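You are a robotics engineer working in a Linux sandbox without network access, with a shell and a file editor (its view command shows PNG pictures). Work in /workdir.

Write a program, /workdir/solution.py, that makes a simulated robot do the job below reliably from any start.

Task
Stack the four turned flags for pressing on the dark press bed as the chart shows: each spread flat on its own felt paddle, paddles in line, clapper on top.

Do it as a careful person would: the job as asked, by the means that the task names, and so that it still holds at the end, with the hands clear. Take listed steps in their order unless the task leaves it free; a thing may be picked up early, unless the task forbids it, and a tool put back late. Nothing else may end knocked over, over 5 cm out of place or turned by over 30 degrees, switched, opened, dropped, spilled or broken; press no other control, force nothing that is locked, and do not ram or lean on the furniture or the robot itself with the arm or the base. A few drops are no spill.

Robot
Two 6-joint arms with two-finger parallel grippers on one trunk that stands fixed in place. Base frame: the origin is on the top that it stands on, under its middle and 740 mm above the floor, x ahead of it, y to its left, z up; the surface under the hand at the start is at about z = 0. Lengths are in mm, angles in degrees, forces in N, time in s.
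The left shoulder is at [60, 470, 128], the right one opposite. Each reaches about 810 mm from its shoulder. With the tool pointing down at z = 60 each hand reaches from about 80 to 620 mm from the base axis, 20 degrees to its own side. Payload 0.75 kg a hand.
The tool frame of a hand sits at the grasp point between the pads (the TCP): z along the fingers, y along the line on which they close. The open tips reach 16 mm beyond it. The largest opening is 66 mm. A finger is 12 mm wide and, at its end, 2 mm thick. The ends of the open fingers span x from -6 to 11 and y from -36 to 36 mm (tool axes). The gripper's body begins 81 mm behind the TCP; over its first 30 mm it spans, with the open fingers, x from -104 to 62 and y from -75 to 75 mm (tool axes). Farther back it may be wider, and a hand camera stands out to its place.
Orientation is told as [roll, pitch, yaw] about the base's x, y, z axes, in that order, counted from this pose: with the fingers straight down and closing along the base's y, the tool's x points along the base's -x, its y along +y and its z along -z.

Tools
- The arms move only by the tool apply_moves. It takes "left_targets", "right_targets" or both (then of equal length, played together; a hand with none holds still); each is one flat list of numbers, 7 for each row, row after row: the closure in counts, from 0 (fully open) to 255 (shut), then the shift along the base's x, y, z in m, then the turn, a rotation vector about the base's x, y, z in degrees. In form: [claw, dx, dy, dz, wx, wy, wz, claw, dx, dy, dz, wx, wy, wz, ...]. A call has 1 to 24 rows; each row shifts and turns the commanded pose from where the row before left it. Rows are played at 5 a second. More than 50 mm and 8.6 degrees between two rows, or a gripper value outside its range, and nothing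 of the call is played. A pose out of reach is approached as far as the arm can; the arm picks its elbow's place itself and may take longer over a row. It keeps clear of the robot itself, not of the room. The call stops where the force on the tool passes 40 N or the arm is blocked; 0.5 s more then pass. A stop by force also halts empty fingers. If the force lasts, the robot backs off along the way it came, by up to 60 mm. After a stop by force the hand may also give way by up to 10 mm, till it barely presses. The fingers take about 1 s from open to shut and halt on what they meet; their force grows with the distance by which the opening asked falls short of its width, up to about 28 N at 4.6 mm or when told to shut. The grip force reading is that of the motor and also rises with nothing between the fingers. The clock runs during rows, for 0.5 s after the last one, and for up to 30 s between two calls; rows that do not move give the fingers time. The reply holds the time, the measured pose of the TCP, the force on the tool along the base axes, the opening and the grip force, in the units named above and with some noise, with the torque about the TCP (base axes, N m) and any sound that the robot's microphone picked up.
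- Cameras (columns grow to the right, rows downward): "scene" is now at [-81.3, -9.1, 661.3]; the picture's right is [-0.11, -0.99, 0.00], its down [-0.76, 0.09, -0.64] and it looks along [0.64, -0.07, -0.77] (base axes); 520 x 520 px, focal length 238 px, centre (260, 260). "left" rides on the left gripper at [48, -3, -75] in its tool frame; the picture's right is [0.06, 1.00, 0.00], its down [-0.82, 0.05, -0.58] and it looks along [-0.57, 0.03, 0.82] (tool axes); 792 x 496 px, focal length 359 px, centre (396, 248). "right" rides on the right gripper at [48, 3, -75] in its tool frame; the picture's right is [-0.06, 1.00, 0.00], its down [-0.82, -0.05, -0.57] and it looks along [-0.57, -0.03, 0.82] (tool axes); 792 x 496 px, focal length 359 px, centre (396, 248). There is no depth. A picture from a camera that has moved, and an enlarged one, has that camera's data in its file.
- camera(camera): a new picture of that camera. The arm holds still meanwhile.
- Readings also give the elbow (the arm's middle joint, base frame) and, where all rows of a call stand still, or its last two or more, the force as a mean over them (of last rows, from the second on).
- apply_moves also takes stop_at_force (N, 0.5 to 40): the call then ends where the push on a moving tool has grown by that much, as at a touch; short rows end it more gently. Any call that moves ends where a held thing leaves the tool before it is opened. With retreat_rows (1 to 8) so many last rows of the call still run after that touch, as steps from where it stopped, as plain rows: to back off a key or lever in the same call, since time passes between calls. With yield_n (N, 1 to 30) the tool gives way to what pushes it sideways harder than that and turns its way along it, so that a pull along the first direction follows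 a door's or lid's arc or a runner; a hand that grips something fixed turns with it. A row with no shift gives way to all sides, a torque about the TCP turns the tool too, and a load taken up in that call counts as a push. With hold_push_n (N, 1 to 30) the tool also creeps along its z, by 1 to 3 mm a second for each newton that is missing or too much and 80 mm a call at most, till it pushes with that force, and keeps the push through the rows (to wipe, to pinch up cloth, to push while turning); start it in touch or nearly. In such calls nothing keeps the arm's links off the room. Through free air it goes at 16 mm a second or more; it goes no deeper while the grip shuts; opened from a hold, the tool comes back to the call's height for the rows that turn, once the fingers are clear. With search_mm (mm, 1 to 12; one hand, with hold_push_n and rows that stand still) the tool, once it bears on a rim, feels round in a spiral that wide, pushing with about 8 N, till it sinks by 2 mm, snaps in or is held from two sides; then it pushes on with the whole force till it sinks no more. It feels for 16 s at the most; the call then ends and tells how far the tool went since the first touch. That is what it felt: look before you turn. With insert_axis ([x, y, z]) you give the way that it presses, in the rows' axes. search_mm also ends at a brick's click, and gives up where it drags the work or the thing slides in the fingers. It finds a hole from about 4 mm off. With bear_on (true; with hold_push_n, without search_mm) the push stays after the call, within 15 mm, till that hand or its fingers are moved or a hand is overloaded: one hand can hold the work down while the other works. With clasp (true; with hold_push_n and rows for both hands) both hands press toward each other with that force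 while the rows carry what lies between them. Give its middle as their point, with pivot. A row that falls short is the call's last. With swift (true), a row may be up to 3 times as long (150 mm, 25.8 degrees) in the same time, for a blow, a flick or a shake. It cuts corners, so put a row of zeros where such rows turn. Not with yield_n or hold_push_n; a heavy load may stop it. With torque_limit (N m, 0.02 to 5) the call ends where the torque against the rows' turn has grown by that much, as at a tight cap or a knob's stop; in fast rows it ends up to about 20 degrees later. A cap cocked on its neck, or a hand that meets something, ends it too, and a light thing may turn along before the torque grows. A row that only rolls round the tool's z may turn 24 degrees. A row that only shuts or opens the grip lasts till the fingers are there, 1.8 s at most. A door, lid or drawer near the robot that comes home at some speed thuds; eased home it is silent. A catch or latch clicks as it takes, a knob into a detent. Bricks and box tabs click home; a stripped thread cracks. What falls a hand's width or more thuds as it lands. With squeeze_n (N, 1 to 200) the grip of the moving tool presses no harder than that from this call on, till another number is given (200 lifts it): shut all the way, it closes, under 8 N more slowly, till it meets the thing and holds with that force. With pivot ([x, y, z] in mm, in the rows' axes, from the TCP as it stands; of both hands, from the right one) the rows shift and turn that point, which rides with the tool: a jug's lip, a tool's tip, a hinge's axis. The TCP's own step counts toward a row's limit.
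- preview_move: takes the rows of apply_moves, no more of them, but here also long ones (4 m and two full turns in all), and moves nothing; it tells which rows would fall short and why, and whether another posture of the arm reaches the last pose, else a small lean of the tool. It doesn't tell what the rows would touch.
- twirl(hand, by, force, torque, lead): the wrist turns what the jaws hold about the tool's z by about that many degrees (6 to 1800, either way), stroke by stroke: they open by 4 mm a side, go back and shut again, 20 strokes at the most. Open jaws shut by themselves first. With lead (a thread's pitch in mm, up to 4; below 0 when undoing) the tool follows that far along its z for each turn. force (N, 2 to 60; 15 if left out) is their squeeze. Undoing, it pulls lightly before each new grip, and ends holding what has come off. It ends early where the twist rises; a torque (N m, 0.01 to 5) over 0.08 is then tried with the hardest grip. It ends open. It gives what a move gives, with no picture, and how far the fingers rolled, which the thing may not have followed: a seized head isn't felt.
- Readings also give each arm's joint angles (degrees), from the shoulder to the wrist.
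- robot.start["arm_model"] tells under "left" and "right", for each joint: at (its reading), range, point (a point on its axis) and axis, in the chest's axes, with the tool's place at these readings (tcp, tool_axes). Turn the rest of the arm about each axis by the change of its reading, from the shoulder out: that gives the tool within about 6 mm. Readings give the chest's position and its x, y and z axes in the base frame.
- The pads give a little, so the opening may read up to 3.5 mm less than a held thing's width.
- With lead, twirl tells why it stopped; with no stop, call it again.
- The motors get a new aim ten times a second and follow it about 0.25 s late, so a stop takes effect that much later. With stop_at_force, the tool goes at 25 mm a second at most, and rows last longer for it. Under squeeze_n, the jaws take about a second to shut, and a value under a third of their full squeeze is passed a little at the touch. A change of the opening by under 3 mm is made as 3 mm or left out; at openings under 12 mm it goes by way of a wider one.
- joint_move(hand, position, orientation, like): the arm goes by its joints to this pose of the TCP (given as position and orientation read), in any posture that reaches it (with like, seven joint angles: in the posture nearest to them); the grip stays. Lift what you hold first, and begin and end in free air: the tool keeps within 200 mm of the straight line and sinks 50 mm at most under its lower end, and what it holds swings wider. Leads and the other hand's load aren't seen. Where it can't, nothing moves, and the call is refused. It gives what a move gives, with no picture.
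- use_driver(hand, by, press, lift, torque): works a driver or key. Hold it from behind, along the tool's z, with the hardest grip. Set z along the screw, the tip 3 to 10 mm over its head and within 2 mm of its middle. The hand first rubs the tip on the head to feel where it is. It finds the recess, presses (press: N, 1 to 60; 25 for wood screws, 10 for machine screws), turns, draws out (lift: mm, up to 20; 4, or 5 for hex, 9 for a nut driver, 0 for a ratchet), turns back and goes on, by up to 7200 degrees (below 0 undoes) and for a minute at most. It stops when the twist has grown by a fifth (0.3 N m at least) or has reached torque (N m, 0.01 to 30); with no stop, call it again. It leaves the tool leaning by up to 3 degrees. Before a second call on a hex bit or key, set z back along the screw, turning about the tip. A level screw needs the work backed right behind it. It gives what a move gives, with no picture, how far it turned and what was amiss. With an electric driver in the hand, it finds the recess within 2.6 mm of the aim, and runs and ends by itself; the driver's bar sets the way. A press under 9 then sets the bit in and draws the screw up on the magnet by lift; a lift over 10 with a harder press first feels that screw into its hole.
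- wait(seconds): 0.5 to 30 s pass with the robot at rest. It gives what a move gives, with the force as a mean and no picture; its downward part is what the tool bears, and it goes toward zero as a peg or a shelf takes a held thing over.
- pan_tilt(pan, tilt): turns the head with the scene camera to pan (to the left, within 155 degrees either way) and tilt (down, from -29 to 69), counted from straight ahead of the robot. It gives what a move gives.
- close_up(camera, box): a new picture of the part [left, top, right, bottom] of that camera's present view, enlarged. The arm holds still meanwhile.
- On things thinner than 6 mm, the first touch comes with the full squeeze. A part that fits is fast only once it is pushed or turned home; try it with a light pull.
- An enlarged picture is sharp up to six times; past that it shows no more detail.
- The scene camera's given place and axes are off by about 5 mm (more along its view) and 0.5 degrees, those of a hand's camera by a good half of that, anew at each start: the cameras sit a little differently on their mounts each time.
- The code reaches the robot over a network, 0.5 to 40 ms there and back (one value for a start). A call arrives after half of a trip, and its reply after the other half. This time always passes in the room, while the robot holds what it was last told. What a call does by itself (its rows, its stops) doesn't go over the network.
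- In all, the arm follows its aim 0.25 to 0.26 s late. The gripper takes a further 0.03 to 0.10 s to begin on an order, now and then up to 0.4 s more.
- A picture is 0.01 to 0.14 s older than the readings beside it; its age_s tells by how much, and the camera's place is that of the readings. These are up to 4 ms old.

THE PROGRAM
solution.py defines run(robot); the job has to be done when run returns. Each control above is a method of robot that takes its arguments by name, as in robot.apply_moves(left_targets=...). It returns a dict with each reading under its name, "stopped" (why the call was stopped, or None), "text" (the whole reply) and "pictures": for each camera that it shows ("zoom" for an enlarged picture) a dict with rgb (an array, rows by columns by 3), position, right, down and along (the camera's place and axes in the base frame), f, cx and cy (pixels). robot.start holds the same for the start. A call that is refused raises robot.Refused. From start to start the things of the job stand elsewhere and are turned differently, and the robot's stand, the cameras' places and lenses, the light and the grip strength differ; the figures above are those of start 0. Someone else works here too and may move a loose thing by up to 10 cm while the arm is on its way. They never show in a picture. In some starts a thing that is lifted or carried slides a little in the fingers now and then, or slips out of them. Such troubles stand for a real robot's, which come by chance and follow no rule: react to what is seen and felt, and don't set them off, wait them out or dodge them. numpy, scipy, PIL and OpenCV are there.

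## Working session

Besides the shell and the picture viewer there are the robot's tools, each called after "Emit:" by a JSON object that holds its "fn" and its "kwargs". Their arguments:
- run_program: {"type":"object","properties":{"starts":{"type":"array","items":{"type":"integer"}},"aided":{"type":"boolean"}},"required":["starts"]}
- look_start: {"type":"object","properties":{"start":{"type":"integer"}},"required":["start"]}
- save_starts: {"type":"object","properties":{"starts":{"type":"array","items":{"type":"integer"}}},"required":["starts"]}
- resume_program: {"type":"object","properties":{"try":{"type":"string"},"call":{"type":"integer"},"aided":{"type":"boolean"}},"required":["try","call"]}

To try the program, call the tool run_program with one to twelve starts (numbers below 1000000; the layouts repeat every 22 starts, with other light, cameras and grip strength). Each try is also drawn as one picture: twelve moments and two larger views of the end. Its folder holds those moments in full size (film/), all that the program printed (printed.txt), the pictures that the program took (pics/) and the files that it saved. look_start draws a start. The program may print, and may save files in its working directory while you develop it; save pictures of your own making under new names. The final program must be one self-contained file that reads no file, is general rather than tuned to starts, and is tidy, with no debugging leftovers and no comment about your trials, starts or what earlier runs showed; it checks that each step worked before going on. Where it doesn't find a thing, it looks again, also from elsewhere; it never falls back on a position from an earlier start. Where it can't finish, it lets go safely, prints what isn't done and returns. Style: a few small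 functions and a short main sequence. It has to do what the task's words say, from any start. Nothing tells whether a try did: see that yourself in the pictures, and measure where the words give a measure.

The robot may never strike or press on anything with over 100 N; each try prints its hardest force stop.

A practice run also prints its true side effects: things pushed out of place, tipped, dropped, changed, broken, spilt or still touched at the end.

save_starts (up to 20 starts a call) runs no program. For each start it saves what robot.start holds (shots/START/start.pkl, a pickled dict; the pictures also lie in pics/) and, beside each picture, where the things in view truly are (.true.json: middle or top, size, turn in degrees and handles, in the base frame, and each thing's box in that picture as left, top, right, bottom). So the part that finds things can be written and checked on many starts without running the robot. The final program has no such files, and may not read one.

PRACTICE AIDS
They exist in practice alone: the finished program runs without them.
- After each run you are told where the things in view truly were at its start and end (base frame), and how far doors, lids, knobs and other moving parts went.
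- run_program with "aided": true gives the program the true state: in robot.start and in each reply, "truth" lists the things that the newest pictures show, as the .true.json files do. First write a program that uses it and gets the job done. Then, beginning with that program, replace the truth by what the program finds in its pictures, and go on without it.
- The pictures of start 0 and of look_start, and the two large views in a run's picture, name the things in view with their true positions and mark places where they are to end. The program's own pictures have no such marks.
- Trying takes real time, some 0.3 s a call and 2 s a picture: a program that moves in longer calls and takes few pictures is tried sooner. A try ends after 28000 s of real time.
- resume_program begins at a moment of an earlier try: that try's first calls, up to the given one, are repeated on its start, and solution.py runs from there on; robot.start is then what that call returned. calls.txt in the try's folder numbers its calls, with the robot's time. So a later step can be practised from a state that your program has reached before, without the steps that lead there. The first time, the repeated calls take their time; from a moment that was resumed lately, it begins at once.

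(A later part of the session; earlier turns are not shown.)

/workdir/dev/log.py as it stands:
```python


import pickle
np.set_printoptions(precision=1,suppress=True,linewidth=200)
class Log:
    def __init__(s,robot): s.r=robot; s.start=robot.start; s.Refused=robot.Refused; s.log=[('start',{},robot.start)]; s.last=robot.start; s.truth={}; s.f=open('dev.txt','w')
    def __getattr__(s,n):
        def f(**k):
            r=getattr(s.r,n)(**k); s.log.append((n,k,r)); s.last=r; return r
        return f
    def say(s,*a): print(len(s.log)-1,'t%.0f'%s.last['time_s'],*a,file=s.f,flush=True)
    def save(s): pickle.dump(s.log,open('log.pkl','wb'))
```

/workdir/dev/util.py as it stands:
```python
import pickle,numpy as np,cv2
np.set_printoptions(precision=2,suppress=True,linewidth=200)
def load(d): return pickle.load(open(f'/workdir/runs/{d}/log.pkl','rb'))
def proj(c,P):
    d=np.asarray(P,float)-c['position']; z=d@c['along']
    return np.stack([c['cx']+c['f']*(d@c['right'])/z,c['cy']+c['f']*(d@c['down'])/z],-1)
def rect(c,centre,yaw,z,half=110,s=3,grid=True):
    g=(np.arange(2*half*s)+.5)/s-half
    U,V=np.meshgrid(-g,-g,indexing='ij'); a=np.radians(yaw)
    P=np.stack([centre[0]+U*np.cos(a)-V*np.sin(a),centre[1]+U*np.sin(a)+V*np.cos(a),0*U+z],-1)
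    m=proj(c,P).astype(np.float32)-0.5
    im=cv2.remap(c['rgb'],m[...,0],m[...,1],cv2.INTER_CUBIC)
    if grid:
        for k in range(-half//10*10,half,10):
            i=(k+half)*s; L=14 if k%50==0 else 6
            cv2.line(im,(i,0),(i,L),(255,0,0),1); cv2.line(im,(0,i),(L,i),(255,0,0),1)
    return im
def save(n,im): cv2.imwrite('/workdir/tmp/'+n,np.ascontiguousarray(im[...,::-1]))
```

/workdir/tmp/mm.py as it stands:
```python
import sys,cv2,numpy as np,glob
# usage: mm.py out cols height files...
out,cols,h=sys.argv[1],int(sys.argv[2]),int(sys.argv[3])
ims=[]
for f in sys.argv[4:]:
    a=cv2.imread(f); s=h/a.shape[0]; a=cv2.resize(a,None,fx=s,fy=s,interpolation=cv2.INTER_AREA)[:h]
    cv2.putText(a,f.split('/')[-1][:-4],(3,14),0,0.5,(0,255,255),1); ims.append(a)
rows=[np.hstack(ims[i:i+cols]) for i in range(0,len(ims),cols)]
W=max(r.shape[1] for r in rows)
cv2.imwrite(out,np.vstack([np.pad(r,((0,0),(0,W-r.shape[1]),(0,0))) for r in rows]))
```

Emit:
{"fn": "run_program", "kwargs": {"starts": [0,1,2,3,4,5,6,7,12,14,16,19], "aided": true}}

```text
start 0: the program crashed; ended at 4 s after 4 calls; force stops 0; side effects: none; picture: runs/010_start0/film.png
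truly, at the start (base frame, mm): felt paddle middle [277.0, -47.0, 19.0], turned -91.0 degrees; felt paddle middle [278.0, 83.0, 19.0], turned -91.0 degrees; felt paddle middle [280.0, 213.0, 19.0], turned -91.0 degrees; felt paddle middle [266.0, 360.0, 19.0], turned -91.0 degrees; turned deer flag middle [394.0, -505.0, 1.0], its own corners [[420.0, -543.0, 1.0], [420.0, -467.0, 1.0], [320.0, -505.0, 1.0], [320.0, -505.0, 1.0]], 100% lying open; turned holly flag middle [267.0, -396.0, 1.0], its own corners [[291.0, -435.0, 1.0], [295.0, -360.0, 1.0], [194.0, -393.0, 0.0], [194.0, -393.0, 0.0]], 100% lying open; turned star flag middle [395.0, -394.0, 1.0], its own corners [[422.0, -432.0, 1.0], [421.0, -356.0, 1.0], [322.0, -394.0, 0.0], [322.0, -394.0, 0.0]], 100% lying open; turned forest flag middle [259.0, -521.0, 1.0], its own corners [[272.0, -564.0, 1.0], [296.0, -493.0, 1.0], [189.0, -499.0, 0.0], [189.0, -499.0, 0.0]], 100% lying open; wooden clapper middle [429.0, -49.0, 40.0], turned -172.0 degrees; dark press bed middle [319.0, -324.0, 22.0], turned 22.0 degrees
truly, at the end (base frame, mm): felt paddle middle [277.0, -47.0, 19.0], turned -91.0 degrees; felt paddle middle [278.0, 83.0, 19.0], turned -91.0 degrees; felt paddle middle [280.0, 213.0, 19.0], turned -91.0 degrees; felt paddle middle [266.0, 360.0, 19.0], turned -91.0 degrees; turned deer flag middle [394.0, -505.0, 1.0], its own corners [[420.0, -543.0, 1.0], [420.0, -467.0, 1.0], [320.0, -505.0, 1.0], [320.0, -505.0, 1.0]], 100% lying open; turned holly flag middle [267.0, -396.0, 1.0], its own corners [[291.0, -435.0, 1.0], [295.0, -360.0, 1.0], [194.0, -393.0, 0.0], [194.0, -393.0, 0.0]], 100% lying open; turned star flag middle [395.0, -394.0, 1.0], its own corners [[422.0, -432.0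, 1.0], [421.0, -356.0, 1.0], [322.0, -394.0, 0.0], [322.0, -394.0, 0.0]], 100% lying open; turned forest flag middle [259.0, -521.0, 1.0], its own corners [[272.0, -564.0, 1.0], [296.0, -493.0, 1.0], [189.0, -499.0, 0.0], [189.0, -499.0, 0.0]], 100% lying open; wooden clapper middle [429.0, -49.0, 40.0], turned -172.0 degrees; dark press bed middle [319.0, -324.0, 22.0], turned 22.0 degrees; green t-shirt middle [207.0, -820.0, 2.0], its own corners (two of the hem, then the upper outer ends) [[-25.0, -653.0, 2.0], [-25.0, -986.0, 2.0], [321.0, -1072.0, 3.0], [321.0, -567.0, 3.0]], the middle of its top edge [409.0, -820.0, 2.0], 100% lying open
Traceback (most recent call last):
  File "solution.py", line 229, in run
    robot.say(c['f'],uv.round().tolist(),size)
    ~~~~~~~~~^^^^^^^^^^^^^^^^^^^^^^^^^^^^^^^^^
  File "solution.py", line 218, in say
    def say(s,*a): print(len(s.log)-1,'t%.0f'%s.last['time_s'],*a,file=s.f,flush=True)
                                              ~~~~~~^^^^^^^^^^
KeyError: 'time_s'

start 1: the program crashed; ended at 7 s after 4 calls; force stops 0; side effects: none; picture: runs/010_start1/film.png
truly, at the start (base frame, mm): felt paddle middle [231.0, -19.0, 19.0], turned 116.0 degrees; felt paddle middle [291.0, 142.0, 19.0], turned -90.0 degrees; felt paddle middle [291.0, 272.0, 19.0], turned -90.0 degrees; felt paddle middle [265.0, 456.0, 19.0], turned -76.0 degrees; turned deer flag middle [394.0, -455.0, 1.0], its own corners [[420.0, -493.0, 1.0], [420.0, -417.0, 1.0], [320.0, -455.0, 1.0], [320.0, -455.0, 1.0]], 100% lying open; turned holly flag middle [267.0, -346.0, 1.0], its own corners [[291.0, -385.0, 1.0], [294.0, -310.0, 1.0], [193.0, -343.0, 0.0], [193.0, -343.0, 0.0]], 100% lying open; turned forest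 flag middle [259.0, -471.0, 1.0], its own corners [[272.0, -514.0, 1.0], [296.0, -443.0, 1.0], [189.0, -449.0, 0.0], [189.0, -449.0, 0.0]], 100% lying open; wooden clapper middle [456.0, 77.0, 40.0], turned 0.0 degrees; dark press bed middle [344.0, -260.0, 23.0], turned 159.0 degrees; blue project board middle [351.0, 107.0, 6.0], turned -90.0 degrees; pressing chart middle [625.0, 100.0, 133.0], turned -90.0 degrees
truly, at the end (base frame, mm): felt paddle middle [231.0, -19.0, 19.0], turned 116.0 degrees; felt paddle middle [291.0, 142.0, 19.0], turned -90.0 degrees; felt paddle middle [291.0, 272.0, 19.0], turned -90.0 degrees; felt paddle middle [265.0, 456.0, 19.0], turned -76.0 degrees; turned deer flag middle [394.0, -455.0, 1.0], its own corners [[420.0, -493.0, 1.0], [420.0, -417.0, 1.0], [320.0, -455.0, 1.0], [320.0, -455.0, 1.0]], 100% lying open; turned holly flag middle [267.0, -346.0, 1.0], its own corners [[291.0, -385.0, 1.0], [294.0, -310.0, 1.0], [193.0, -343.0, 0.0], [193.0, -343.0, 0.0]], 100% lying open; turned star flag middle [395.0, -344.0, 1.0], its own corners [[422.0, -382.0, 1.0], [421.0, -306.0, 1.0], [322.0, -344.0, 0.0], [322.0, -344.0, 0.0]], 100% lying open; turned forest flag middle [259.0, -471.0, 1.0], its own corners [[272.0, -514.0, 1.0], [296.0, -443.0, 1.0], [189.0, -449.0, 0.0], [189.0, -449.0, 0.0]], 100% lying open; wooden clapper middle [456.0, 77.0, 40.0], turned 0.0 degrees; dark press bed middle [344.0, -260.0, 23.0], turned 159.0 degrees; green t-shirt middle [207.0, -770.0, 2.0], its own corners (two of the hem, then the upper outer ends) [[-25.0, -603.0, 2.0], [-25.0, -936.0, 2.0], [321.0, -1022.0, 3.0], [321.0, -517.0, 3.0]], the middle of its top edge [409.0, -770.0, 2.0], 100% lying open
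Traceback (most recent call last):
  File "solution.py", line 229, in run
    robot.say(c['f'],uv.round().tolist(),size)
    ~~~~~~~~~^^^^^^^^^^^^^^^^^^^^^^^^^^^^^^^^^
  File "solution.py", line 218, in say
    def say(s,*a): print(len(s.log)-1,'t%.0f'%s.last['time_s'],*a,file=s.f,flush=True)
                                              ~~~~~~^^^^^^^^^^
KeyError: 'time_s'

start 2: the program crashed; ended at 7 s after 4 calls; force stops 0; side effects: none; picture: runs/010_start2/film.png
truly, at the start (base frame, mm): felt paddle middle [210.0, -53.0, 19.0], turned 84.0 degrees; felt paddle middle [281.0, 72.0, 19.0], turned -91.0 degrees; felt paddle middle [258.0, 206.0, 19.0], turned -77.0 degrees; felt paddle middle [218.0, 374.0, 19.0], turned -81.0 degrees; turned deer flag middle [394.0, -505.0, 1.0], its own corners [[420.0, -543.0, 1.0], [420.0, -467.0, 1.0], [320.0, -505.0, 1.0], [320.0, -505.0, 1.0]], 100% lying open; turned holly flag middle [267.0, -396.0, 1.0], its own corners [[291.0, -435.0, 1.0], [294.0, -360.0, 1.0], [193.0, -393.0, 0.0], [193.0, -393.0, 0.0]], 100% lying open; turned star flag middle [395.0, -394.0, 1.0], its own corners [[422.0, -432.0, 1.0], [420.0, -356.0, 1.0], [322.0, -394.0, 0.0], [322.0, -394.0, 0.0]], 100% lying open; turned forest flag middle [259.0, -521.0, 1.0], its own corners [[272.0, -565.0, 1.0], [295.0, -493.0, 1.0], [189.0, -500.0, 0.0], [189.0, -500.0, 0.0]], 100% lying open; wooden clapper middle [445.0, 3.0, 40.0], turned -1.0 degrees; dark press bed middle [326.0, -260.0, 24.0], turned 49.0 degrees; blue project board middle [341.0, 35.0, 6.0], turned -91.0 degrees; pressing chart middle [625.0, 47.0, 133.0], turned -91.0 degrees
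truly, at the end (base frame, mm): felt paddle middle [210.0, -53.0, 19.0], turned 84.0 degrees; felt paddle middle [281.0, 72.0, 19.0], turned -91.0 degrees; felt paddle middle [258.0, 206.0, 19.0], turned -77.0 degrees; felt paddle middle [218.0, 374.0, 19.0], turned -81.0 degrees; turned deer flag middle [394.0, -505.0, 1.0], its own corners [[420.0, -543.0, 1.0], [420.0, -467.0, 1.0], [320.0, -505.0, 1.0], [320.0, -505.0, 1.0]], 100% lying open; turned holly flag middle [267.0, -396.0, 1.0], its own corners [[291.0, -435.0, 1.0], [294.0, -360.0, 1.0], [193.0, -393.0, 0.0], [193.0, -393.0, 0.0]], 100% lying open; turned star flag middle [395.0, -394.0, 1.0], its own corners [[422.0, -432.0, 1.0], [420.0, -356.0, 1.0], [322.0, -394.0, 0.0], [322.0, -394.0, 0.0]], 100% lying open; turned forest flag middle [259.0, -521.0, 1.0], its own corners [[272.0, -565.0, 1.0], [295.0, -493.0, 1.0], [189.0, -500.0, 0.0], [189.0, -500.0, 0.0]], 100% lying open; wooden clapper middle [445.0, 3.0, 40.0], turned -1.0 degrees; dark press bed middle [326.0, -260.0, 24.0], turned 49.0 degrees; green t-shirt middle [206.0, -820.0, 2.0], its own corners (two of the hem, then the upper outer ends) [[-25.0, -653.0, 2.0], [-25.0, -986.0, 2.0], [321.0, -1072.0, 3.0], [321.0, -568.0, 3.0]], the middle of its top edge [409.0, -820.0, 2.0], 100% lying open
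Traceback (most recent call last):
  File "solution.py", line 229, in run
    robot.say(c['f'],uv.round().tolist(),size)
    ~~~~~~~~~^^^^^^^^^^^^^^^^^^^^^^^^^^^^^^^^^
  File "solution.py", line 218, in say
    def say(s,*a): print(len(s.log)-1,'t%.0f'%s.last['time_s'],*a,file=s.f,flush=True)
                                              ~~~~~~^^^^^^^^^^
KeyError: 'time_s'

start 3: the program crashed; ended at 6 s after 4 calls; force stops 0; side effects: none; picture: runs/010_start3/film.png
truly, at the start (base frame, mm): felt paddle middle [286.0, -41.0, 19.0], turned -91.0 degrees; felt paddle middle [287.0, 89.0, 19.0], turned -91.0 degrees; felt paddle middle [228.0, 219.0, 19.0], turned 83.0 degrees; felt paddle middle [247.0, 400.0, 19.0], turned 5.0 degrees; turned deer flag middle [394.0, -505.0, 1.0], its own corners [[420.0, -543.0, 1.0], [420.0, -467.0, 1.0], [320.0, -505.0, 1.0], [320.0, -505.0, 1.0]], 100% lying open; turned holly flag middle [267.0, -396.0, 1.0], its own corners [[291.0, -435.0, 1.0], [294.0, -360.0, 1.0], [194.0, -393.0, 0.0], [194.0, -393.0, 0.0]], 100% lying open; turned star flag middle [395.0, -394.0, 1.0], its own corners [[422.0, -432.0, 1.0], [421.0, -356.0, 1.0], [322.0, -394.0, 0.0], [322.0, -394.0, 0.0]], 100% lying open; turned forest flag middle [259.0, -521.0, 1.0], its own corners [[272.0, -564.0, 1.0], [296.0, -493.0, 1.0], [189.0, -499.0, 0.0], [189.0, -499.0, 0.0]], 100% lying open; wooden clapper middle [451.0, 117.0, 40.0], turned 83.0 degrees; dark press bed middle [315.0, -247.0, 24.0], turned 14.0 degrees; blue project board middle [347.0, 53.0, 6.0], turned -91.0 degrees; pressing chart middle [625.0, 50.0, 133.0], turned -90.0 degrees
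truly, at the end (base frame, mm): felt paddle middle [286.0, -41.0, 19.0], turned -91.0 degrees; felt paddle middle [287.0, 89.0, 19.0], turned -91.0 degrees; felt paddle middle [228.0, 219.0, 19.0], turned 83.0 degrees; felt paddle middle [247.0, 400.0, 19.0], turned 5.0 degrees; turned deer flag middle [394.0, -505.0, 1.0], its own corners [[420.0, -543.0, 1.0], [420.0, -467.0, 1.0], [320.0, -505.0, 1.0], [320.0, -505.0, 1.0]], 100% lying open; turned holly flag middle [267.0, -396.0, 1.0], its own corners [[291.0, -435.0, 1.0], [294.0, -360.0, 1.0], [194.0, -393.0, 0.0], [194.0, -393.0, 0.0]], 100% lying open; turned star flag middle [395.0, -394.0, 1.0], its own corners [[422.0, -432.0, 1.0], [421.0, -356.0, 1.0], [322.0, -394.0, 0.0], [322.0, -394.0, 0.0]], 100% lying open; turned forest flag middle [259.0, -521.0, 1.0], its own corners [[272.0, -564.0, 1.0], [296.0, -493.0, 1.0], [189.0, -499.0, 0.0], [189.0, -499.0, 0.0]], 100% lying open; wooden clapper middle [451.0, 117.0, 40.0], turned 83.0 degrees; dark press bed middle [315.0, -247.0, 24.0], turned 14.0 degrees; green t-shirt middle [207.0, -820.0, 2.0], its own corners (two of the hem, then the upper outer ends) [[-25.0, -653.0, 2.0], [-25.0, -986.0, 2.0], [321.0, -1072.0, 3.0], [321.0, -567.0, 3.0]], the middle of its top edge [409.0, -820.0, 2.0], 100% lying open
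Traceback (most recent call last):
  File "solution.py", line 229, in run
    robot.say(c['f'],uv.round().tolist(),size)
    ~~~~~~~~~^^^^^^^^^^^^^^^^^^^^^^^^^^^^^^^^^
  File "solution.py", line 218, in say
    def say(s,*a): print(len(s.log)-1,'t%.0f'%s.last['time_s'],*a,file=s.f,flush=True)
                                              ~~~~~~^^^^^^^^^^
KeyError: 'time_s'

start 4: the program crashed; ended at 4 s after 4 calls; force stops 0; side effects: none; picture: runs/010_start4/film.png
truly, at the start (base frame, mm): felt paddle middle [221.0, -75.0, 19.0], turned 87.0 degrees; felt paddle middle [291.0, 72.0, 19.0], turned -90.0 degrees; felt paddle middle [291.0, 202.0, 19.0], turned -90.0 degrees; felt paddle middle [291.0, 427.0, 17.0], turned -69.0 degrees; turned deer flag middle [394.0, -505.0, 1.0], its own corners [[420.0, -543.0, 1.0], [420.0, -467.0, 1.0], [320.0, -505.0, 1.0], [320.0, -505.0, 1.0]], 100% lying open; turned holly flag middle [267.0, -396.0, 1.0], its own corners [[291.0, -435.0, 1.0], [294.0, -360.0, 1.0], [193.0, -393.0, 0.0], [193.0, -393.0, 0.0]], 100% lying open; turned star flag middle [395.0, -394.0, 1.0], its own corners [[422.0, -432.0, 1.0], [420.0, -356.0, 1.0], [322.0, -394.0, 0.0], [322.0, -394.0, 0.0]], 100% lying open; turned forest flag middle [259.0, -521.0, 1.0], its own corners [[272.0, -565.0, 1.0], [295.0, -493.0, 1.0], [189.0, -500.0, 0.0], [189.0, -500.0, 0.0]], 100% lying open; wooden clapper middle [398.0, -98.0, 40.0], turned 16.0 degrees; dark press bed middle [393.0, -294.0, 24.0], turned 107.0 degrees
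truly, at the end (base frame, mm): felt paddle middle [221.0, -75.0, 19.0], turned 87.0 degrees; felt paddle middle [291.0, 72.0, 19.0], turned -90.0 degrees; felt paddle middle [291.0, 202.0, 19.0], turned -90.0 degrees; felt paddle middle [291.0, 427.0, 17.0], turned -69.0 degrees; turned deer flag middle [394.0, -505.0, 1.0], its own corners [[420.0, -543.0, 1.0], [420.0, -467.0, 1.0], [320.0, -505.0, 1.0], [320.0, -505.0, 1.0]], 100% lying open; turned holly flag middle [267.0, -396.0, 1.0], its own corners [[291.0, -435.0, 1.0], [294.0, -360.0, 1.0], [193.0, -393.0, 0.0], [193.0, -393.0, 0.0]], 100% lying open; turned star flag middle [395.0, -394.0, 1.0], its own corners [[422.0, -432.0, 1.0], [420.0, -356.0, 1.0], [322.0, -394.0, 0.0], [322.0, -394.0, 0.0]], 100% lying open; turned forest flag middle [259.0, -521.0, 1.0], its own corners [[272.0, -565.0, 1.0], [295.0, -493.0, 1.0], [189.0, -500.0, 0.0], [189.0, -500.0, 0.0]], 100% lying open; wooden clapper middle [398.0, -98.0, 40.0], turned 16.0 degrees; dark press bed middle [393.0, -294.0, 24.0], turned 107.0 degrees; green t-shirt middle [206.0, -820.0, 2.0], its own corners (two of the hem, then the upper outer ends) [[-25.0, -653.0, 2.0], [-25.0, -986.0, 2.0], [321.0, -1072.0, 3.0], [321.0, -568.0, 3.0]], the middle of its top edge [409.0, -820.0, 2.0], 100% lying open
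Traceback (most recent call last):
  File "solution.py", line 229, in run
    robot.say(c['f'],uv.round().tolist(),size)
    ~~~~~~~~~^^^^^^^^^^^^^^^^^^^^^^^^^^^^^^^^^
  File "solution.py", line 218, in say
    def say(s,*a): print(len(s.log)-1,'t%.0f'%s.last['time_s'],*a,file=s.f,flush=True)
                                              ~~~~~~^^^^^^^^^^
KeyError: 'time_s'

start 5: the program crashed; ended at 4 s after 4 calls; force stops 0; side effects: none; picture: runs/010_start5/film.png
truly, at the start (base frame, mm): felt paddle middle [283.0, -87.0, 19.0], turned -111.0 degrees; felt paddle middle [286.0, 65.0, 19.0], turned -90.0 degrees; felt paddle middle [287.0, 195.0, 19.0], turned -90.0 degrees; felt paddle middle [287.0, 325.0, 19.0], turned -90.0 degrees; turned deer flag middle [394.0, -505.0, 1.0], its own corners [[420.0, -543.0, 1.0], [420.0, -467.0, 1.0], [320.0, -505.0, 1.0], [320.0, -505.0, 1.0]], 100% lying open; turned holly flag middle [267.0, -396.0, 1.0], its own corners [[291.0, -435.0, 1.0], [294.0, -360.0, 1.0], [193.0, -393.0, 0.0], [193.0, -393.0, 0.0]], 100% lying open; turned star flag middle [395.0, -394.0, 1.0], its own corners [[422.0, -432.0, 1.0], [420.0, -356.0, 1.0], [322.0, -394.0, 0.0], [322.0, -394.0, 0.0]], 100% lying open; turned forest flag middle [259.0, -521.0, 1.0], its own corners [[272.0, -565.0, 1.0], [295.0, -493.0, 1.0], [189.0, -500.0, 0.0], [189.0, -500.0, 0.0]], 100% lying open; wooden clapper middle [451.0, 56.0, 40.0], turned -101.0 degrees; dark press bed middle [311.0, -313.0, 23.0], turned -87.0 degrees
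truly, at the end (base frame, mm): felt paddle middle [283.0, -87.0, 19.0], turned -111.0 degrees; felt paddle middle [286.0, 65.0, 19.0], turned -90.0 degrees; felt paddle middle [287.0, 195.0, 19.0], turned -90.0 degrees; felt paddle middle [287.0, 325.0, 19.0], turned -90.0 degrees; turned deer flag middle [394.0, -505.0, 1.0], its own corners [[420.0, -543.0, 1.0], [420.0, -467.0, 1.0], [320.0, -505.0, 1.0], [320.0, -505.0, 1.0]], 100% lying open; turned holly flag middle [267.0, -396.0, 1.0], its own corners [[291.0, -435.0, 1.0], [294.0, -360.0, 1.0], [193.0, -393.0, 0.0], [193.0, -393.0, 0.0]], 100% lying open; turned star flag middle [395.0, -394.0, 1.0], its own corners [[422.0, -432.0, 1.0], [420.0, -356.0, 1.0], [322.0, -394.0, 0.0], [322.0, -394.0, 0.0]], 100% lying open; turned forest flag middle [259.0, -521.0, 1.0], its own corners [[272.0, -565.0, 1.0], [295.0, -493.0, 1.0], [189.0, -500.0, 0.0], [189.0, -500.0, 0.0]], 100% lying open; wooden clapper middle [451.0, 56.0, 40.0], turned -101.0 degrees; dark press bed middle [311.0, -313.0, 23.0], turned -87.0 degrees; green t-shirt middle [206.0, -820.0, 2.0], its own corners (two of the hem, then the upper outer ends) [[-25.0, -653.0, 2.0], [-25.0, -986.0, 2.0], [321.0, -1072.0, 3.0], [321.0, -568.0, 3.0]], the middle of its top edge [409.0, -820.0, 2.0], 100% lying open
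Traceback (most recent call last):
  File "solution.py", line 229, in run
    robot.say(c['f'],uv.round().tolist(),size)
    ~~~~~~~~~^^^^^^^^^^^^^^^^^^^^^^^^^^^^^^^^^
  File "solution.py", line 218, in say
    def say(s,*a): print(len(s.log)-1,'t%.0f'%s.last['time_s'],*a,file=s.f,flush=True)
                                              ~~~~~~^^^^^^^^^^
KeyError: 'time_s'

start 6: the program crashed; ended at 7 s after 4 calls; force stops 0; side effects: none; picture: runs/010_start6/film.png
truly, at the start (base frame, mm): felt paddle middle [276.0, -53.0, 19.0], turned -90.0 degrees; felt paddle middle [277.0, 77.0, 19.0], turned -90.0 degrees; felt paddle middle [251.0, 212.0, 19.0], turned -99.0 degrees; felt paddle middle [283.0, 382.0, 19.0], turned -10.0 degrees; turned deer flag middle [394.0, -505.0, 1.0], its own corners [[420.0, -543.0, 1.0], [420.0, -467.0, 1.0], [320.0, -505.0, 1.0], [320.0, -505.0, 1.0]], 100% lying open; turned holly flag middle [267.0, -396.0, 1.0], its own corners [[291.0, -435.0, 1.0], [294.0, -360.0, 1.0], [194.0, -393.0, 0.0], [194.0, -393.0, 0.0]], 100% lying open; turned star flag middle [395.0, -394.0, 1.0], its own corners [[422.0, -432.0, 1.0], [421.0, -356.0, 1.0], [322.0, -394.0, 0.0], [322.0, -394.0, 0.0]], 100% lying open; turned forest flag middle [259.0, -521.0, 1.0], its own corners [[272.0, -564.0, 1.0], [296.0, -493.0, 1.0], [189.0, -499.0, 0.0], [189.0, -499.0, 0.0]], 100% lying open; wooden clapper middle [441.0, 12.0, 40.0], turned 0.0 degrees; dark press bed middle [321.0, -282.0, 24.0], turned 159.0 degrees; blue project board middle [337.0, 42.0, 6.0], turned -90.0 degrees; pressing chart middle [624.0, 35.0, 133.0], turned -91.0 degrees
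truly, at the end (base frame, mm): felt paddle middle [276.0, -53.0, 19.0], turned -90.0 degrees; felt paddle middle [277.0, 77.0, 19.0], turned -90.0 degrees; felt paddle middle [251.0, 212.0, 19.0], turned -99.0 degrees; felt paddle middle [283.0, 382.0, 19.0], turned -10.0 degrees; turned deer flag middle [394.0, -505.0, 1.0], its own corners [[420.0, -543.0, 1.0], [420.0, -467.0, 1.0], [320.0, -505.0, 1.0], [320.0, -505.0, 1.0]], 100% lying open; turned holly flag middle [267.0, -396.0, 1.0], its own corners [[291.0, -435.0, 1.0], [294.0, -360.0, 1.0], [194.0, -393.0, 0.0], [194.0, -393.0, 0.0]], 100% lying open; turned star flag middle [395.0, -394.0, 1.0], its own corners [[422.0, -432.0, 1.0], [421.0, -356.0, 1.0], [322.0, -394.0, 0.0], [322.0, -394.0, 0.0]], 100% lying open; turned forest flag middle [259.0, -521.0, 1.0], its own corners [[272.0, -564.0, 1.0], [296.0, -493.0, 1.0], [189.0, -499.0, 0.0], [189.0, -499.0, 0.0]], 100% lying open; wooden clapper middle [441.0, 12.0, 40.0], turned 0.0 degrees; dark press bed middle [321.0, -282.0, 24.0], turned 159.0 degrees; green t-shirt middle [207.0, -820.0, 2.0], its own corners (two of the hem, then the upper outer ends) [[-25.0, -653.0, 2.0], [-25.0, -986.0, 2.0], [321.0, -1072.0, 3.0], [321.0, -567.0, 3.0]], the middle of its top edge [409.0, -820.0, 2.0], 100% lying open
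Traceback (most recent call last):
  File "solution.py", line 229, in run
    robot.say(c['f'],uv.round().tolist(),size)
    ~~~~~~~~~^^^^^^^^^^^^^^^^^^^^^^^^^^^^^^^^^
  File "solution.py", line 218, in say
    def say(s,*a): print(len(s.log)-1,'t%.0f'%s.last['time_s'],*a,file=s.f,flush=True)
                                              ~~~~~~^^^^^^^^^^
KeyError: 'time_s'

start 7: the program crashed; ended at 4 s after 4 calls; force stops 0; side effects: none; picture: runs/010_start7/film.png
truly, at the start (base frame, mm): felt paddle middle [232.0, -32.0, 19.0], turned 89.0 degrees; felt paddle middle [277.0, 102.0, 19.0], turned -89.0 degrees; felt paddle middle [206.0, 231.0, 19.0], turned 95.0 degrees; felt paddle middle [266.0, 418.0, 19.0], turned 96.0 degrees; turned deer flag middle [394.0, -505.0, 1.0], its own corners [[420.0, -543.0, 1.0], [420.0, -467.0, 1.0], [320.0, -505.0, 1.0], [320.0, -505.0, 1.0]], 100% lying open; turned holly flag middle [267.0, -396.0, 1.0], its own corners [[291.0, -435.0, 1.0], [294.0, -360.0, 1.0], [194.0, -393.0, 0.0], [194.0, -393.0, 0.0]], 100% lying open; turned star flag middle [395.0, -394.0, 1.0], its own corners [[422.0, -432.0, 1.0], [421.0, -356.0, 1.0], [322.0, -394.0, 0.0], [322.0, -394.0, 0.0]], 100% lying open; turned forest flag middle [259.0, -521.0, 1.0], its own corners [[272.0, -564.0, 1.0], [296.0, -493.0, 1.0], [189.0, -499.0, 0.0], [189.0, -499.0, 0.0]], 100% lying open; wooden clapper middle [440.0, 118.0, 40.0], turned 22.0 degrees; dark press bed middle [378.0, -262.0, 24.0], turned -162.0 degrees
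truly, at the end (base frame, mm): felt paddle middle [232.0, -32.0, 19.0], turned 89.0 degrees; felt paddle middle [277.0, 102.0, 19.0], turned -89.0 degrees; felt paddle middle [206.0, 231.0, 19.0], turned 95.0 degrees; felt paddle middle [266.0, 418.0, 19.0], turned 96.0 degrees; turned deer flag middle [394.0, -505.0, 1.0], its own corners [[420.0, -543.0, 1.0], [420.0, -467.0, 1.0], [320.0, -505.0, 1.0], [320.0, -505.0, 1.0]], 100% lying open; turned holly flag middle [267.0, -396.0, 1.0], its own corners [[291.0, -435.0, 1.0], [294.0, -360.0, 1.0], [194.0, -393.0, 0.0], [194.0, -393.0, 0.0]], 100% lying open; turned star flag middle [395.0, -394.0, 1.0], its own corners [[422.0, -432.0, 1.0], [421.0, -356.0, 1.0], [322.0, -394.0, 0.0], [322.0, -394.0, 0.0]], 100% lying open; turned forest flag middle [259.0, -521.0, 1.0], its own corners [[272.0, -564.0, 1.0], [296.0, -493.0, 1.0], [189.0, -499.0, 0.0], [189.0, -499.0, 0.0]], 100% lying open; wooden clapper middle [440.0, 118.0, 40.0], turned 22.0 degrees; dark press bed middle [378.0, -262.0, 24.0], turned -162.0 degrees; green t-shirt middle [207.0, -820.0, 2.0], its own corners (two of the hem, then the upper outer ends) [[-25.0, -653.0, 2.0], [-25.0, -986.0, 2.0], [321.0, -1072.0, 3.0], [321.0, -567.0, 3.0]], the middle of its top edge [409.0, -820.0, 2.0], 100% lying open
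Traceback (most recent call last):
  File "solution.py", line 229, in run
    robot.say(c['f'],uv.round().tolist(),size)
    ~~~~~~~~~^^^^^^^^^^^^^^^^^^^^^^^^^^^^^^^^^
  File "solution.py", line 218, in say
    def say(s,*a): print(len(s.log)-1,'t%.0f'%s.last['time_s'],*a,file=s.f,flush=True)
                                              ~~~~~~^^^^^^^^^^
KeyError: 'time_s'

start 12: the program crashed; ended at 5 s after 4 calls; force stops 0; side effects: none; picture: runs/010_start12/film.png
truly, at the start (base frame, mm): felt paddle middle [278.0, -59.0, 19.0], turned -89.0 degrees; felt paddle middle [275.0, 71.0, 19.0], turned -89.0 degrees; felt paddle middle [273.0, 201.0, 19.0], turned -89.0 degrees; felt paddle middle [245.0, 357.0, 19.0], turned -55.0 degrees; turned deer flag middle [394.0, -505.0, 1.0], its own corners [[420.0, -543.0, 1.0], [420.0, -467.0, 1.0], [320.0, -505.0, 1.0], [320.0, -505.0, 1.0]], 100% lying open; turned holly flag middle [267.0, -396.0, 1.0], its own corners [[291.0, -435.0, 1.0], [294.0, -360.0, 1.0], [194.0, -393.0, 0.0], [194.0, -393.0, 0.0]], 100% lying open; turned star flag middle [395.0, -394.0, 1.0], its own corners [[422.0, -432.0, 1.0], [421.0, -356.0, 1.0], [322.0, -394.0, 0.0], [322.0, -394.0, 0.0]], 100% lying open; turned forest flag middle [259.0, -521.0, 1.0], its own corners [[272.0, -564.0, 1.0], [296.0, -493.0, 1.0], [189.0, -499.0, 0.0], [189.0, -499.0, 0.0]], 100% lying open; wooden clapper middle [433.0, 92.0, 40.0], turned 85.0 degrees; dark press bed middle [312.0, -238.0, 24.0], turned -89.0 degrees; blue project board middle [336.0, 38.0, 6.0], turned -89.0 degrees
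truly, at the end (base frame, mm): felt paddle middle [278.0, -59.0, 19.0], turned -89.0 degrees; felt paddle middle [275.0, 71.0, 19.0], turned -89.0 degrees; felt paddle middle [273.0, 201.0, 19.0], turned -89.0 degrees; felt paddle middle [245.0, 357.0, 19.0], turned -55.0 degrees; turned deer flag middle [394.0, -505.0, 1.0], its own corners [[420.0, -543.0, 1.0], [420.0, -467.0, 1.0], [320.0, -505.0, 1.0], [320.0, -505.0, 1.0]], 100% lying open; turned holly flag middle [267.0, -396.0, 1.0], its own corners [[291.0, -435.0, 1.0], [294.0, -360.0, 1.0], [194.0, -393.0, 0.0], [194.0, -393.0, 0.0]], 100% lying open; turned star flag middle [395.0, -394.0, 1.0], its own corners [[422.0, -432.0, 1.0], [421.0, -356.0, 1.0], [322.0, -394.0, 0.0], [322.0, -394.0, 0.0]], 100% lying open; turned forest flag middle [259.0, -521.0, 1.0], its own corners [[272.0, -564.0, 1.0], [296.0, -493.0, 1.0], [189.0, -499.0, 0.0], [189.0, -499.0, 0.0]], 100% lying open; wooden clapper middle [433.0, 92.0, 40.0], turned 85.0 degrees; dark press bed middle [312.0, -238.0, 24.0], turned -89.0 degrees; green t-shirt middle [207.0, -820.0, 2.0], its own corners (two of the hem, then the upper outer ends) [[-25.0, -653.0, 2.0], [-25.0, -986.0, 2.0], [321.0, -1072.0, 3.0], [321.0, -567.0, 3.0]], the middle of its top edge [409.0, -820.0, 2.0], 100% lying open
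Traceback (most recent call last):
  File "solution.py", line 229, in run
    robot.say(c['f'],uv.round().tolist(),size)
    ~~~~~~~~~^^^^^^^^^^^^^^^^^^^^^^^^^^^^^^^^^
  File "solution.py", line 218, in say
    def say(s,*a): print(len(s.log)-1,'t%.0f'%s.last['time_s'],*a,file=s.f,flush=True)
                                              ~~~~~~^^^^^^^^^^
KeyError: 'time_s'

start 14: the program crashed; ended at 7 s after 4 calls; force stops 0; side effects: none; picture: runs/010_start14/film.png
truly, at the start (base frame, mm): felt paddle middle [290.0, -45.0, 19.0], turned -90.0 degrees; felt paddle middle [169.0, 95.0, 16.0], turned -93.0 degrees; felt paddle middle [290.0, 215.0, 19.0], turned -90.0 degrees; felt paddle middle [276.0, 395.0, 19.0], turned -113.0 degrees; turned deer flag middle [394.0, -505.0, 1.0], its own corners [[420.0, -543.0, 1.0], [420.0, -467.0, 1.0], [320.0, -505.0, 1.0], [320.0, -505.0, 1.0]], 100% lying open; turned holly flag middle [267.0, -396.0, 1.0], its own corners [[291.0, -435.0, 1.0], [294.0, -360.0, 1.0], [194.0, -393.0, 0.0], [194.0, -393.0, 0.0]], 100% lying open; turned star flag middle [395.0, -394.0, 1.0], its own corners [[422.0, -432.0, 1.0], [421.0, -356.0, 1.0], [322.0, -394.0, 0.0], [322.0, -394.0, 0.0]], 100% lying open; turned forest flag middle [259.0, -521.0, 1.0], its own corners [[272.0, -564.0, 1.0], [296.0, -493.0, 1.0], [189.0, -499.0, 0.0], [189.0, -499.0, 0.0]], 100% lying open; wooden clapper middle [426.0, 77.0, 40.0], turned -104.0 degrees; dark press bed middle [312.0, -229.0, 24.0], turned 20.0 degrees; blue project board middle [350.0, 50.0, 6.0], turned -90.0 degrees; pressing chart middle [625.0, 50.0, 133.0], turned -90.0 degrees
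truly, at the end (base frame, mm): felt paddle middle [290.0, -45.0, 19.0], turned -90.0 degrees; felt paddle middle [169.0, 95.0, 16.0], turned -93.0 degrees; felt paddle middle [290.0, 215.0, 19.0], turned -90.0 degrees; felt paddle middle [276.0, 395.0, 19.0], turned -113.0 degrees; turned deer flag middle [394.0, -505.0, 1.0], its own corners [[420.0, -543.0, 1.0], [420.0, -467.0, 1.0], [320.0, -505.0, 1.0], [320.0, -505.0, 1.0]], 100% lying open; turned holly flag middle [267.0, -396.0, 1.0], its own corners [[291.0, -435.0, 1.0], [294.0, -360.0, 1.0], [194.0, -393.0, 0.0], [194.0, -393.0, 0.0]], 100% lying open; turned star flag middle [395.0, -394.0, 1.0], its own corners [[422.0, -432.0, 1.0], [421.0, -356.0, 1.0], [322.0, -394.0, 0.0], [322.0, -394.0, 0.0]], 100% lying open; turned forest flag middle [259.0, -521.0, 1.0], its own corners [[272.0, -564.0, 1.0], [296.0, -493.0, 1.0], [189.0, -499.0, 0.0], [189.0, -499.0, 0.0]], 100% lying open; wooden clapper middle [426.0, 77.0, 40.0], turned -104.0 degrees; dark press bed middle [312.0, -229.0, 24.0], turned 20.0 degrees; green t-shirt middle [207.0, -820.0, 2.0], its own corners (two of the hem, then the upper outer ends) [[-25.0, -653.0, 2.0], [-25.0, -986.0, 2.0], [321.0, -1072.0, 3.0], [321.0, -567.0, 3.0]], the middle of its top edge [409.0, -820.0, 2.0], 100% lying open
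Traceback (most recent call last):
  File "solution.py", line 229, in run
    robot.say(c['f'],uv.round().tolist(),size)
    ~~~~~~~~~^^^^^^^^^^^^^^^^^^^^^^^^^^^^^^^^^
  File "solution.py", line 218, in say
    def say(s,*a): print(len(s.log)-1,'t%.0f'%s.last['time_s'],*a,file=s.f,flush=True)
                                              ~~~~~~^^^^^^^^^^
KeyError: 'time_s'

start 16: the program crashed; ended at 4 s after 4 calls; force stops 0; side effects: none; picture: runs/010_start16/film.png
truly, at the start (base frame, mm): felt paddle middle [283.0, -41.0, 19.0], turned -90.0 degrees; felt paddle middle [283.0, 89.0, 19.0], turned -90.0 degrees; felt paddle middle [282.0, 219.0, 19.0], turned -90.0 degrees; felt paddle middle [294.0, 429.0, 19.0], turned -5.0 degrees; turned deer flag middle [394.0, -505.0, 1.0], its own corners [[420.0, -543.0, 1.0], [420.0, -467.0, 1.0], [320.0, -505.0, 1.0], [320.0, -505.0, 1.0]], 100% lying open; turned holly flag middle [267.0, -396.0, 1.0], its own corners [[291.0, -435.0, 1.0], [294.0, -360.0, 1.0], [194.0, -393.0, 0.0], [194.0, -393.0, 0.0]], 100% lying open; turned star flag middle [395.0, -394.0, 1.0], its own corners [[422.0, -432.0, 1.0], [421.0, -356.0, 1.0], [322.0, -394.0, 0.0], [322.0, -394.0, 0.0]], 100% lying open; turned forest flag middle [259.0, -521.0, 1.0], its own corners [[272.0, -564.0, 1.0], [296.0, -493.0, 1.0], [189.0, -499.0, 0.0], [189.0, -499.0, 0.0]], 100% lying open; wooden clapper middle [446.0, -97.0, 40.0], turned 104.0 degrees; dark press bed middle [372.0, -296.0, 23.0], turned 104.0 degrees
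truly, at the end (base frame, mm): felt paddle middle [283.0, -41.0, 19.0], turned -90.0 degrees; felt paddle middle [283.0, 89.0, 19.0], turned -90.0 degrees; felt paddle middle [282.0, 219.0, 19.0], turned -90.0 degrees; felt paddle middle [294.0, 429.0, 19.0], turned -5.0 degrees; turned deer flag middle [394.0, -505.0, 1.0], its own corners [[420.0, -543.0, 1.0], [420.0, -467.0, 1.0], [320.0, -505.0, 1.0], [320.0, -505.0, 1.0]], 100% lying open; turned holly flag middle [267.0, -396.0, 1.0], its own corners [[291.0, -435.0, 1.0], [294.0, -360.0, 1.0], [194.0, -393.0, 0.0], [194.0, -393.0, 0.0]], 100% lying open; turned star flag middle [395.0, -394.0, 1.0], its own corners [[422.0, -432.0, 1.0], [421.0, -356.0, 1.0], [322.0, -394.0, 0.0], [322.0, -394.0, 0.0]], 100% lying open; turned forest flag middle [259.0, -521.0, 1.0], its own corners [[272.0, -564.0, 1.0], [296.0, -493.0, 1.0], [189.0, -499.0, 0.0], [189.0, -499.0, 0.0]], 100% lying open; wooden clapper middle [446.0, -97.0, 40.0], turned 104.0 degrees; dark press bed middle [372.0, -296.0, 23.0], turned 104.0 degrees; green t-shirt middle [207.0, -820.0, 2.0], its own corners (two of the hem, then the upper outer ends) [[-25.0, -653.0, 2.0], [-25.0, -986.0, 2.0], [321.0, -1072.0, 3.0], [321.0, -567.0, 3.0]], the middle of its top edge [409.0, -820.0, 2.0], 100% lying open
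Traceback (most recent call last):
  File "solution.py", line 229, in run
    robot.say(c['f'],uv.round().tolist(),size)
    ~~~~~~~~~^^^^^^^^^^^^^^^^^^^^^^^^^^^^^^^^^
  File "solution.py", line 218, in say
    def say(s,*a): print(len(s.log)-1,'t%.0f'%s.last['time_s'],*a,file=s.f,flush=True)
                                              ~~~~~~^^^^^^^^^^
KeyError: 'time_s'

start 19: the program crashed; ended at 7 s after 4 calls; force stops 0; side effects: none; picture: runs/010_start19/film.png
truly, at the start (base frame, mm): felt paddle middle [279.0, 7.0, 19.0], turned -90.0 degrees; felt paddle middle [179.0, 137.0, 19.0], turned -94.0 degrees; felt paddle middle [279.0, 267.0, 19.0], turned -90.0 degrees; felt paddle middle [237.0, 490.0, 19.0], turned -159.0 degrees; turned deer flag middle [394.0, -455.0, 1.0], its own corners [[420.0, -493.0, 1.0], [420.0, -417.0, 1.0], [320.0, -455.0, 1.0], [320.0, -455.0, 1.0]], 100% lying open; turned holly flag middle [267.0, -346.0, 1.0], its own corners [[291.0, -385.0, 1.0], [294.0, -310.0, 1.0], [193.0, -343.0, 0.0], [193.0, -343.0, 0.0]], 100% lying open; turned star flag middle [395.0, -344.0, 1.0], its own corners [[422.0, -382.0, 1.0], [420.0, -306.0, 1.0], [322.0, -344.0, 0.0], [322.0, -344.0, 0.0]], 100% lying open; turned forest flag middle [259.0, -471.0, 1.0], its own corners [[272.0, -515.0, 1.0], [295.0, -443.0, 1.0], [189.0, -450.0, 0.0], [189.0, -450.0, 0.0]], 100% lying open; wooden clapper middle [444.0, 72.0, 40.0], turned 0.0 degrees; dark press bed middle [339.0, -229.0, 24.0], turned -150.0 degrees; blue project board middle [339.0, 102.0, 6.0], turned -90.0 degrees; pressing chart middle [619.0, 136.0, 133.0], turned -90.0 degrees
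truly, at the end (base frame, mm): felt paddle middle [279.0, 7.0, 19.0], turned -90.0 degrees; felt paddle middle [179.0, 137.0, 19.0], turned -94.0 degrees; felt paddle middle [279.0, 267.0, 19.0], turned -90.0 degrees; felt paddle middle [237.0, 490.0, 19.0], turned -159.0 degrees; turned deer flag middle [394.0, -455.0, 1.0], its own corners [[420.0, -493.0, 1.0], [420.0, -417.0, 1.0], [320.0, -455.0, 1.0], [320.0, -455.0, 1.0]], 100% lying open; turned holly flag middle [267.0, -346.0, 1.0], its own corners [[291.0, -385.0, 1.0], [294.0, -310.0, 1.0], [193.0, -343.0, 0.0], [193.0, -343.0, 0.0]], 100% lying open; turned star flag middle [395.0, -344.0, 1.0], its own corners [[422.0, -382.0, 1.0], [420.0, -306.0, 1.0], [322.0, -344.0, 0.0], [322.0, -344.0, 0.0]], 100% lying open; turned forest flag middle [259.0, -471.0, 1.0], its own corners [[272.0, -515.0, 1.0], [295.0, -443.0, 1.0], [189.0, -450.0, 0.0], [189.0, -450.0, 0.0]], 100% lying open; wooden clapper middle [444.0, 72.0, 40.0], turned 0.0 degrees; dark press bed middle [339.0, -229.0, 24.0], turned -150.0 degrees; green t-shirt middle [206.0, -770.0, 2.0], its own corners (two of the hem, then the upper outer ends) [[-25.0, -603.0, 2.0], [-25.0, -936.0, 2.0], [321.0, -1022.0, 3.0], [321.0, -518.0, 3.0]], the middle of its top edge [409.0, -770.0, 2.0], 100% lying open
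Traceback (most recent call last):
  File "solution.py", line 229, in run
    robot.say(c['f'],uv.round().tolist(),size)
    ~~~~~~~~~^^^^^^^^^^^^^^^^^^^^^^^^^^^^^^^^^
  File "solution.py", line 218, in say
    def say(s,*a): print(len(s.log)-1,'t%.0f'%s.last['time_s'],*a,file=s.f,flush=True)
                                              ~~~~~~^^^^^^^^^^
KeyError: 'time_s'
```

```bash
cd /workdir; sed -i "s/s.last=r; return r/s.last=r if 'time_s' in r else s.last; return r/" dev/log.py; cat src/a_geometry.py src/c_arm.py dev/log.py dev/e5.py > solution.py; python3 - <<'E'
import sys; sys.path.insert(0,'/workdir/dev')
from util import *
L=load('007_start8')
for n in ('camera','close_up'):
    r=[r for m,k,r in L if m==n][0]; print(n,r.keys(),[ (k,v) for k,v in list(r['pictures'].values())[0].items() if k!='rgb'],r['text'][:300])
E
rm -rf runs/010_*
```

```text
camera dict_keys(['stopped', 'text', 'taken', 'truth', 'pictures']) [('position', array([ 253.4, -479.7,  295.5])), ('right', array([0.06, 1.  , 0.01])), ('down', array([ 0.82, -0.06,  0.57])), ('along', array([ 0.57, -0.03, -0.82])), ('f', 359.4), ('cx', 396.0), ('cy', 248.0), ('age_s', 0.038)] taken
close_up dict_keys(['stopped', 'text', '5.91 times; it has an f, cx and cy of its own', 'truth', 'pictures']) [('position', array([-83.1,   0.4, 655.5])), ('right', array([ 0.01, -1.  ,  0.  ])), ('down', array([-0.8, -0. , -0.6])), ('along', array([ 0.6,  0. , -0.8])), ('f', 1226.4), ('cx', 212.7), ('cy', 118.2), ('age_s', 0.029)] 5.91 times; it has an f, cx and cy of its own
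```

Emit:
{"fn": "run_program", "kwargs": {"starts": [0], "aided": true}}

```text
start 0: the program crashed; ended at 47 s after 50 calls; force stops 0; side effects: none; picture: runs/011_start0/film.png
truly, at the start (base frame, mm): felt paddle middle [277.0, -47.0, 19.0], turned -91.0 degrees; felt paddle middle [278.0, 83.0, 19.0], turned -91.0 degrees; felt paddle middle [280.0, 213.0, 19.0], turned -91.0 degrees; felt paddle middle [266.0, 360.0, 19.0], turned -91.0 degrees; turned deer flag middle [394.0, -505.0, 1.0], its own corners [[420.0, -543.0, 1.0], [420.0, -467.0, 1.0], [320.0, -505.0, 1.0], [320.0, -505.0, 1.0]], 100% lying open; turned holly flag middle [267.0, -396.0, 1.0], its own corners [[291.0, -435.0, 1.0], [295.0, -360.0, 1.0], [194.0, -393.0, 0.0], [194.0, -393.0, 0.0]], 100% lying open; turned star flag middle [395.0, -394.0, 1.0], its own corners [[422.0, -432.0, 1.0], [421.0, -356.0, 1.0], [322.0, -394.0, 0.0], [322.0, -394.0, 0.0]], 100% lying open; turned forest flag middle [259.0, -521.0, 1.0], its own corners [[272.0, -564.0, 1.0], [296.0, -493.0, 1.0], [189.0, -499.0, 0.0], [189.0, -499.0, 0.0]], 100% lying open; wooden clapper middle [429.0, -49.0, 40.0], turned -172.0 degrees; dark press bed middle [319.0, -324.0, 22.0], turned 22.0 degrees
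truly, at the end (base frame, mm): felt paddle middle [277.0, -47.0, 19.0], turned -91.0 degrees; felt paddle middle [278.0, 83.0, 19.0], turned -91.0 degrees; felt paddle middle [280.0, 213.0, 19.0], turned -91.0 degrees; felt paddle middle [266.0, 360.0, 19.0], turned -91.0 degrees; turned deer flag middle [394.0, -505.0, 1.0], its own corners [[420.0, -543.0, 1.0], [420.0, -467.0, 1.0], [320.0, -505.0, 1.0], [320.0, -505.0, 1.0]], 100% lying open; turned holly flag middle [267.0, -396.0, 1.0], its own corners [[291.0, -435.0, 1.0], [295.0, -360.0, 1.0], [194.0, -393.0, 0.0], [194.0, -393.0, 0.0]], 100% lying open; turned star flag middle [395.0, -394.0, 1.0], its own corners [[422.0, -432.0, 1.0], [421.0, -356.0, 1.0], [322.0, -394.0, 0.0], [322.0, -394.0, 0.0]], 100% lying open; turned forest flag middle [259.0, -521.0, 1.0], its own corners [[272.0, -564.0, 1.0], [296.0, -493.0, 1.0], [189.0, -499.0, 0.0], [189.0, -499.0, 0.0]], 100% lying open; wooden clapper middle [429.0, -49.0, 40.0], turned -172.0 degrees; dark press bed middle [319.0, -324.0, 22.0], turned 22.0 degrees; blue project board middle [338.0, 47.0, 6.0], turned -91.0 degrees; green t-shirt middle [207.0, -820.0, 2.0], its own corners (two of the hem, then the upper outer ends) [[-25.0, -653.0, 2.0], [-25.0, -986.0, 2.0], [321.0, -1072.0, 3.0], [321.0, -567.0, 3.0]], the middle of its top edge [409.0, -820.0, 2.0], 100% lying open
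Traceback (most recent call last):
  File "solution.py", line 233, in run
    n=len(robot.log); A.move(p); e1=between(A.pose,p); A.move(p,within=1); robot.say(A.side,e1,between(A.pose,p),len(robot.log)-n,A.sag)
                      ~~~~~~^^^
  File "solution.py", line 191, in move
    self.play(self.rows_along(self.line_to(hand, stride)))
                              ~~~~~~~~~~~~^^^^^^^^^^^^^^
  File "solution.py", line 173, in line_to
    raise Trouble(f"the {self.side} arm can't reach {hand[:3, 3].round()}")
<run_path>.Trouble: the left arm can't reach [400. 100. 160.]
```

```bash
cd /workdir; cat runs/011_start0/dev.txt; cat runs/011_start0/calls.txt | head -12 | cut -c1-200; python3 tmp/mm.py tmp/a.png 3 520 runs/011_start0/pics/*zoom.png
```

```text
4 t4 238.2 [[472.0, 313.0], [58.0, 313.0], [422.0, 211.0], [106.0, 211.0]] 138
13 t10 right [-3.4 -1.4  0.  -0.4 -0.6  0. ] [ 0.3 -1.1  0.5 -0.  -0.1  0. ] 6 [-0.2  1.6  0.3  0.5 -0.1 -0.5]
17 t15 right [-1.2  1.7  1.4  1.3  0.6  0.2] [-0.3 -0.1 -0.5 -0.3  0.   0.2] 3 [ 0.4  1.5  0.6 -0.6 -0.8  0.5]
22 t21 right [-1.7  2.2 -1.3 -0.2 -1.  -0.3] [ 0.3  0.3 -0.9  0.1 -0.2 -0.2] 4 [-0.4  1.9  0.4  0.7 -0.2 -0.5]
29 t26 right [-1.   0.1 -1.7 -0.2  0.1  0.1] [-0.4 -2.  -1.4 -0.5  0.2  0.1] 6 [-0.2  1.8  0.   0.6 -0.3 -0.2]
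32 t30 30 29.9
33 t31 22 21.9
34 t32 0 0.0
35 t34 66 66.0
42 t41 left [-1.5  1.3  0.2  0.2 -0.6  0.2] [-0.8  1.2 -3.1  0.6  0.6 -0.1] 6 [-0.1  1.   0.3  0.4 -0.1 -0.1]
49 t47 left [-1.3 -2.   0.2 -0.4  0.6  0.2] [-0.  -0.5  1.1 -0.2 -0.5 -0. ] 6 [-0.2  1.6  0.5 -0.2 -0.5  0. ]
1 1.4 s apply_moves
2 2.5 s apply_moves
3 3.6 s pan_tilt
4 3.6 s camera
5 3.7 s close_up
6 3.7 s close_up
7 3.7 s close_up
8 6.0 s apply_moves
9 6.8 s apply_moves
10 7.5 s apply_moves
11 8.2 s apply_moves
12 8.9 s apply_moves
```

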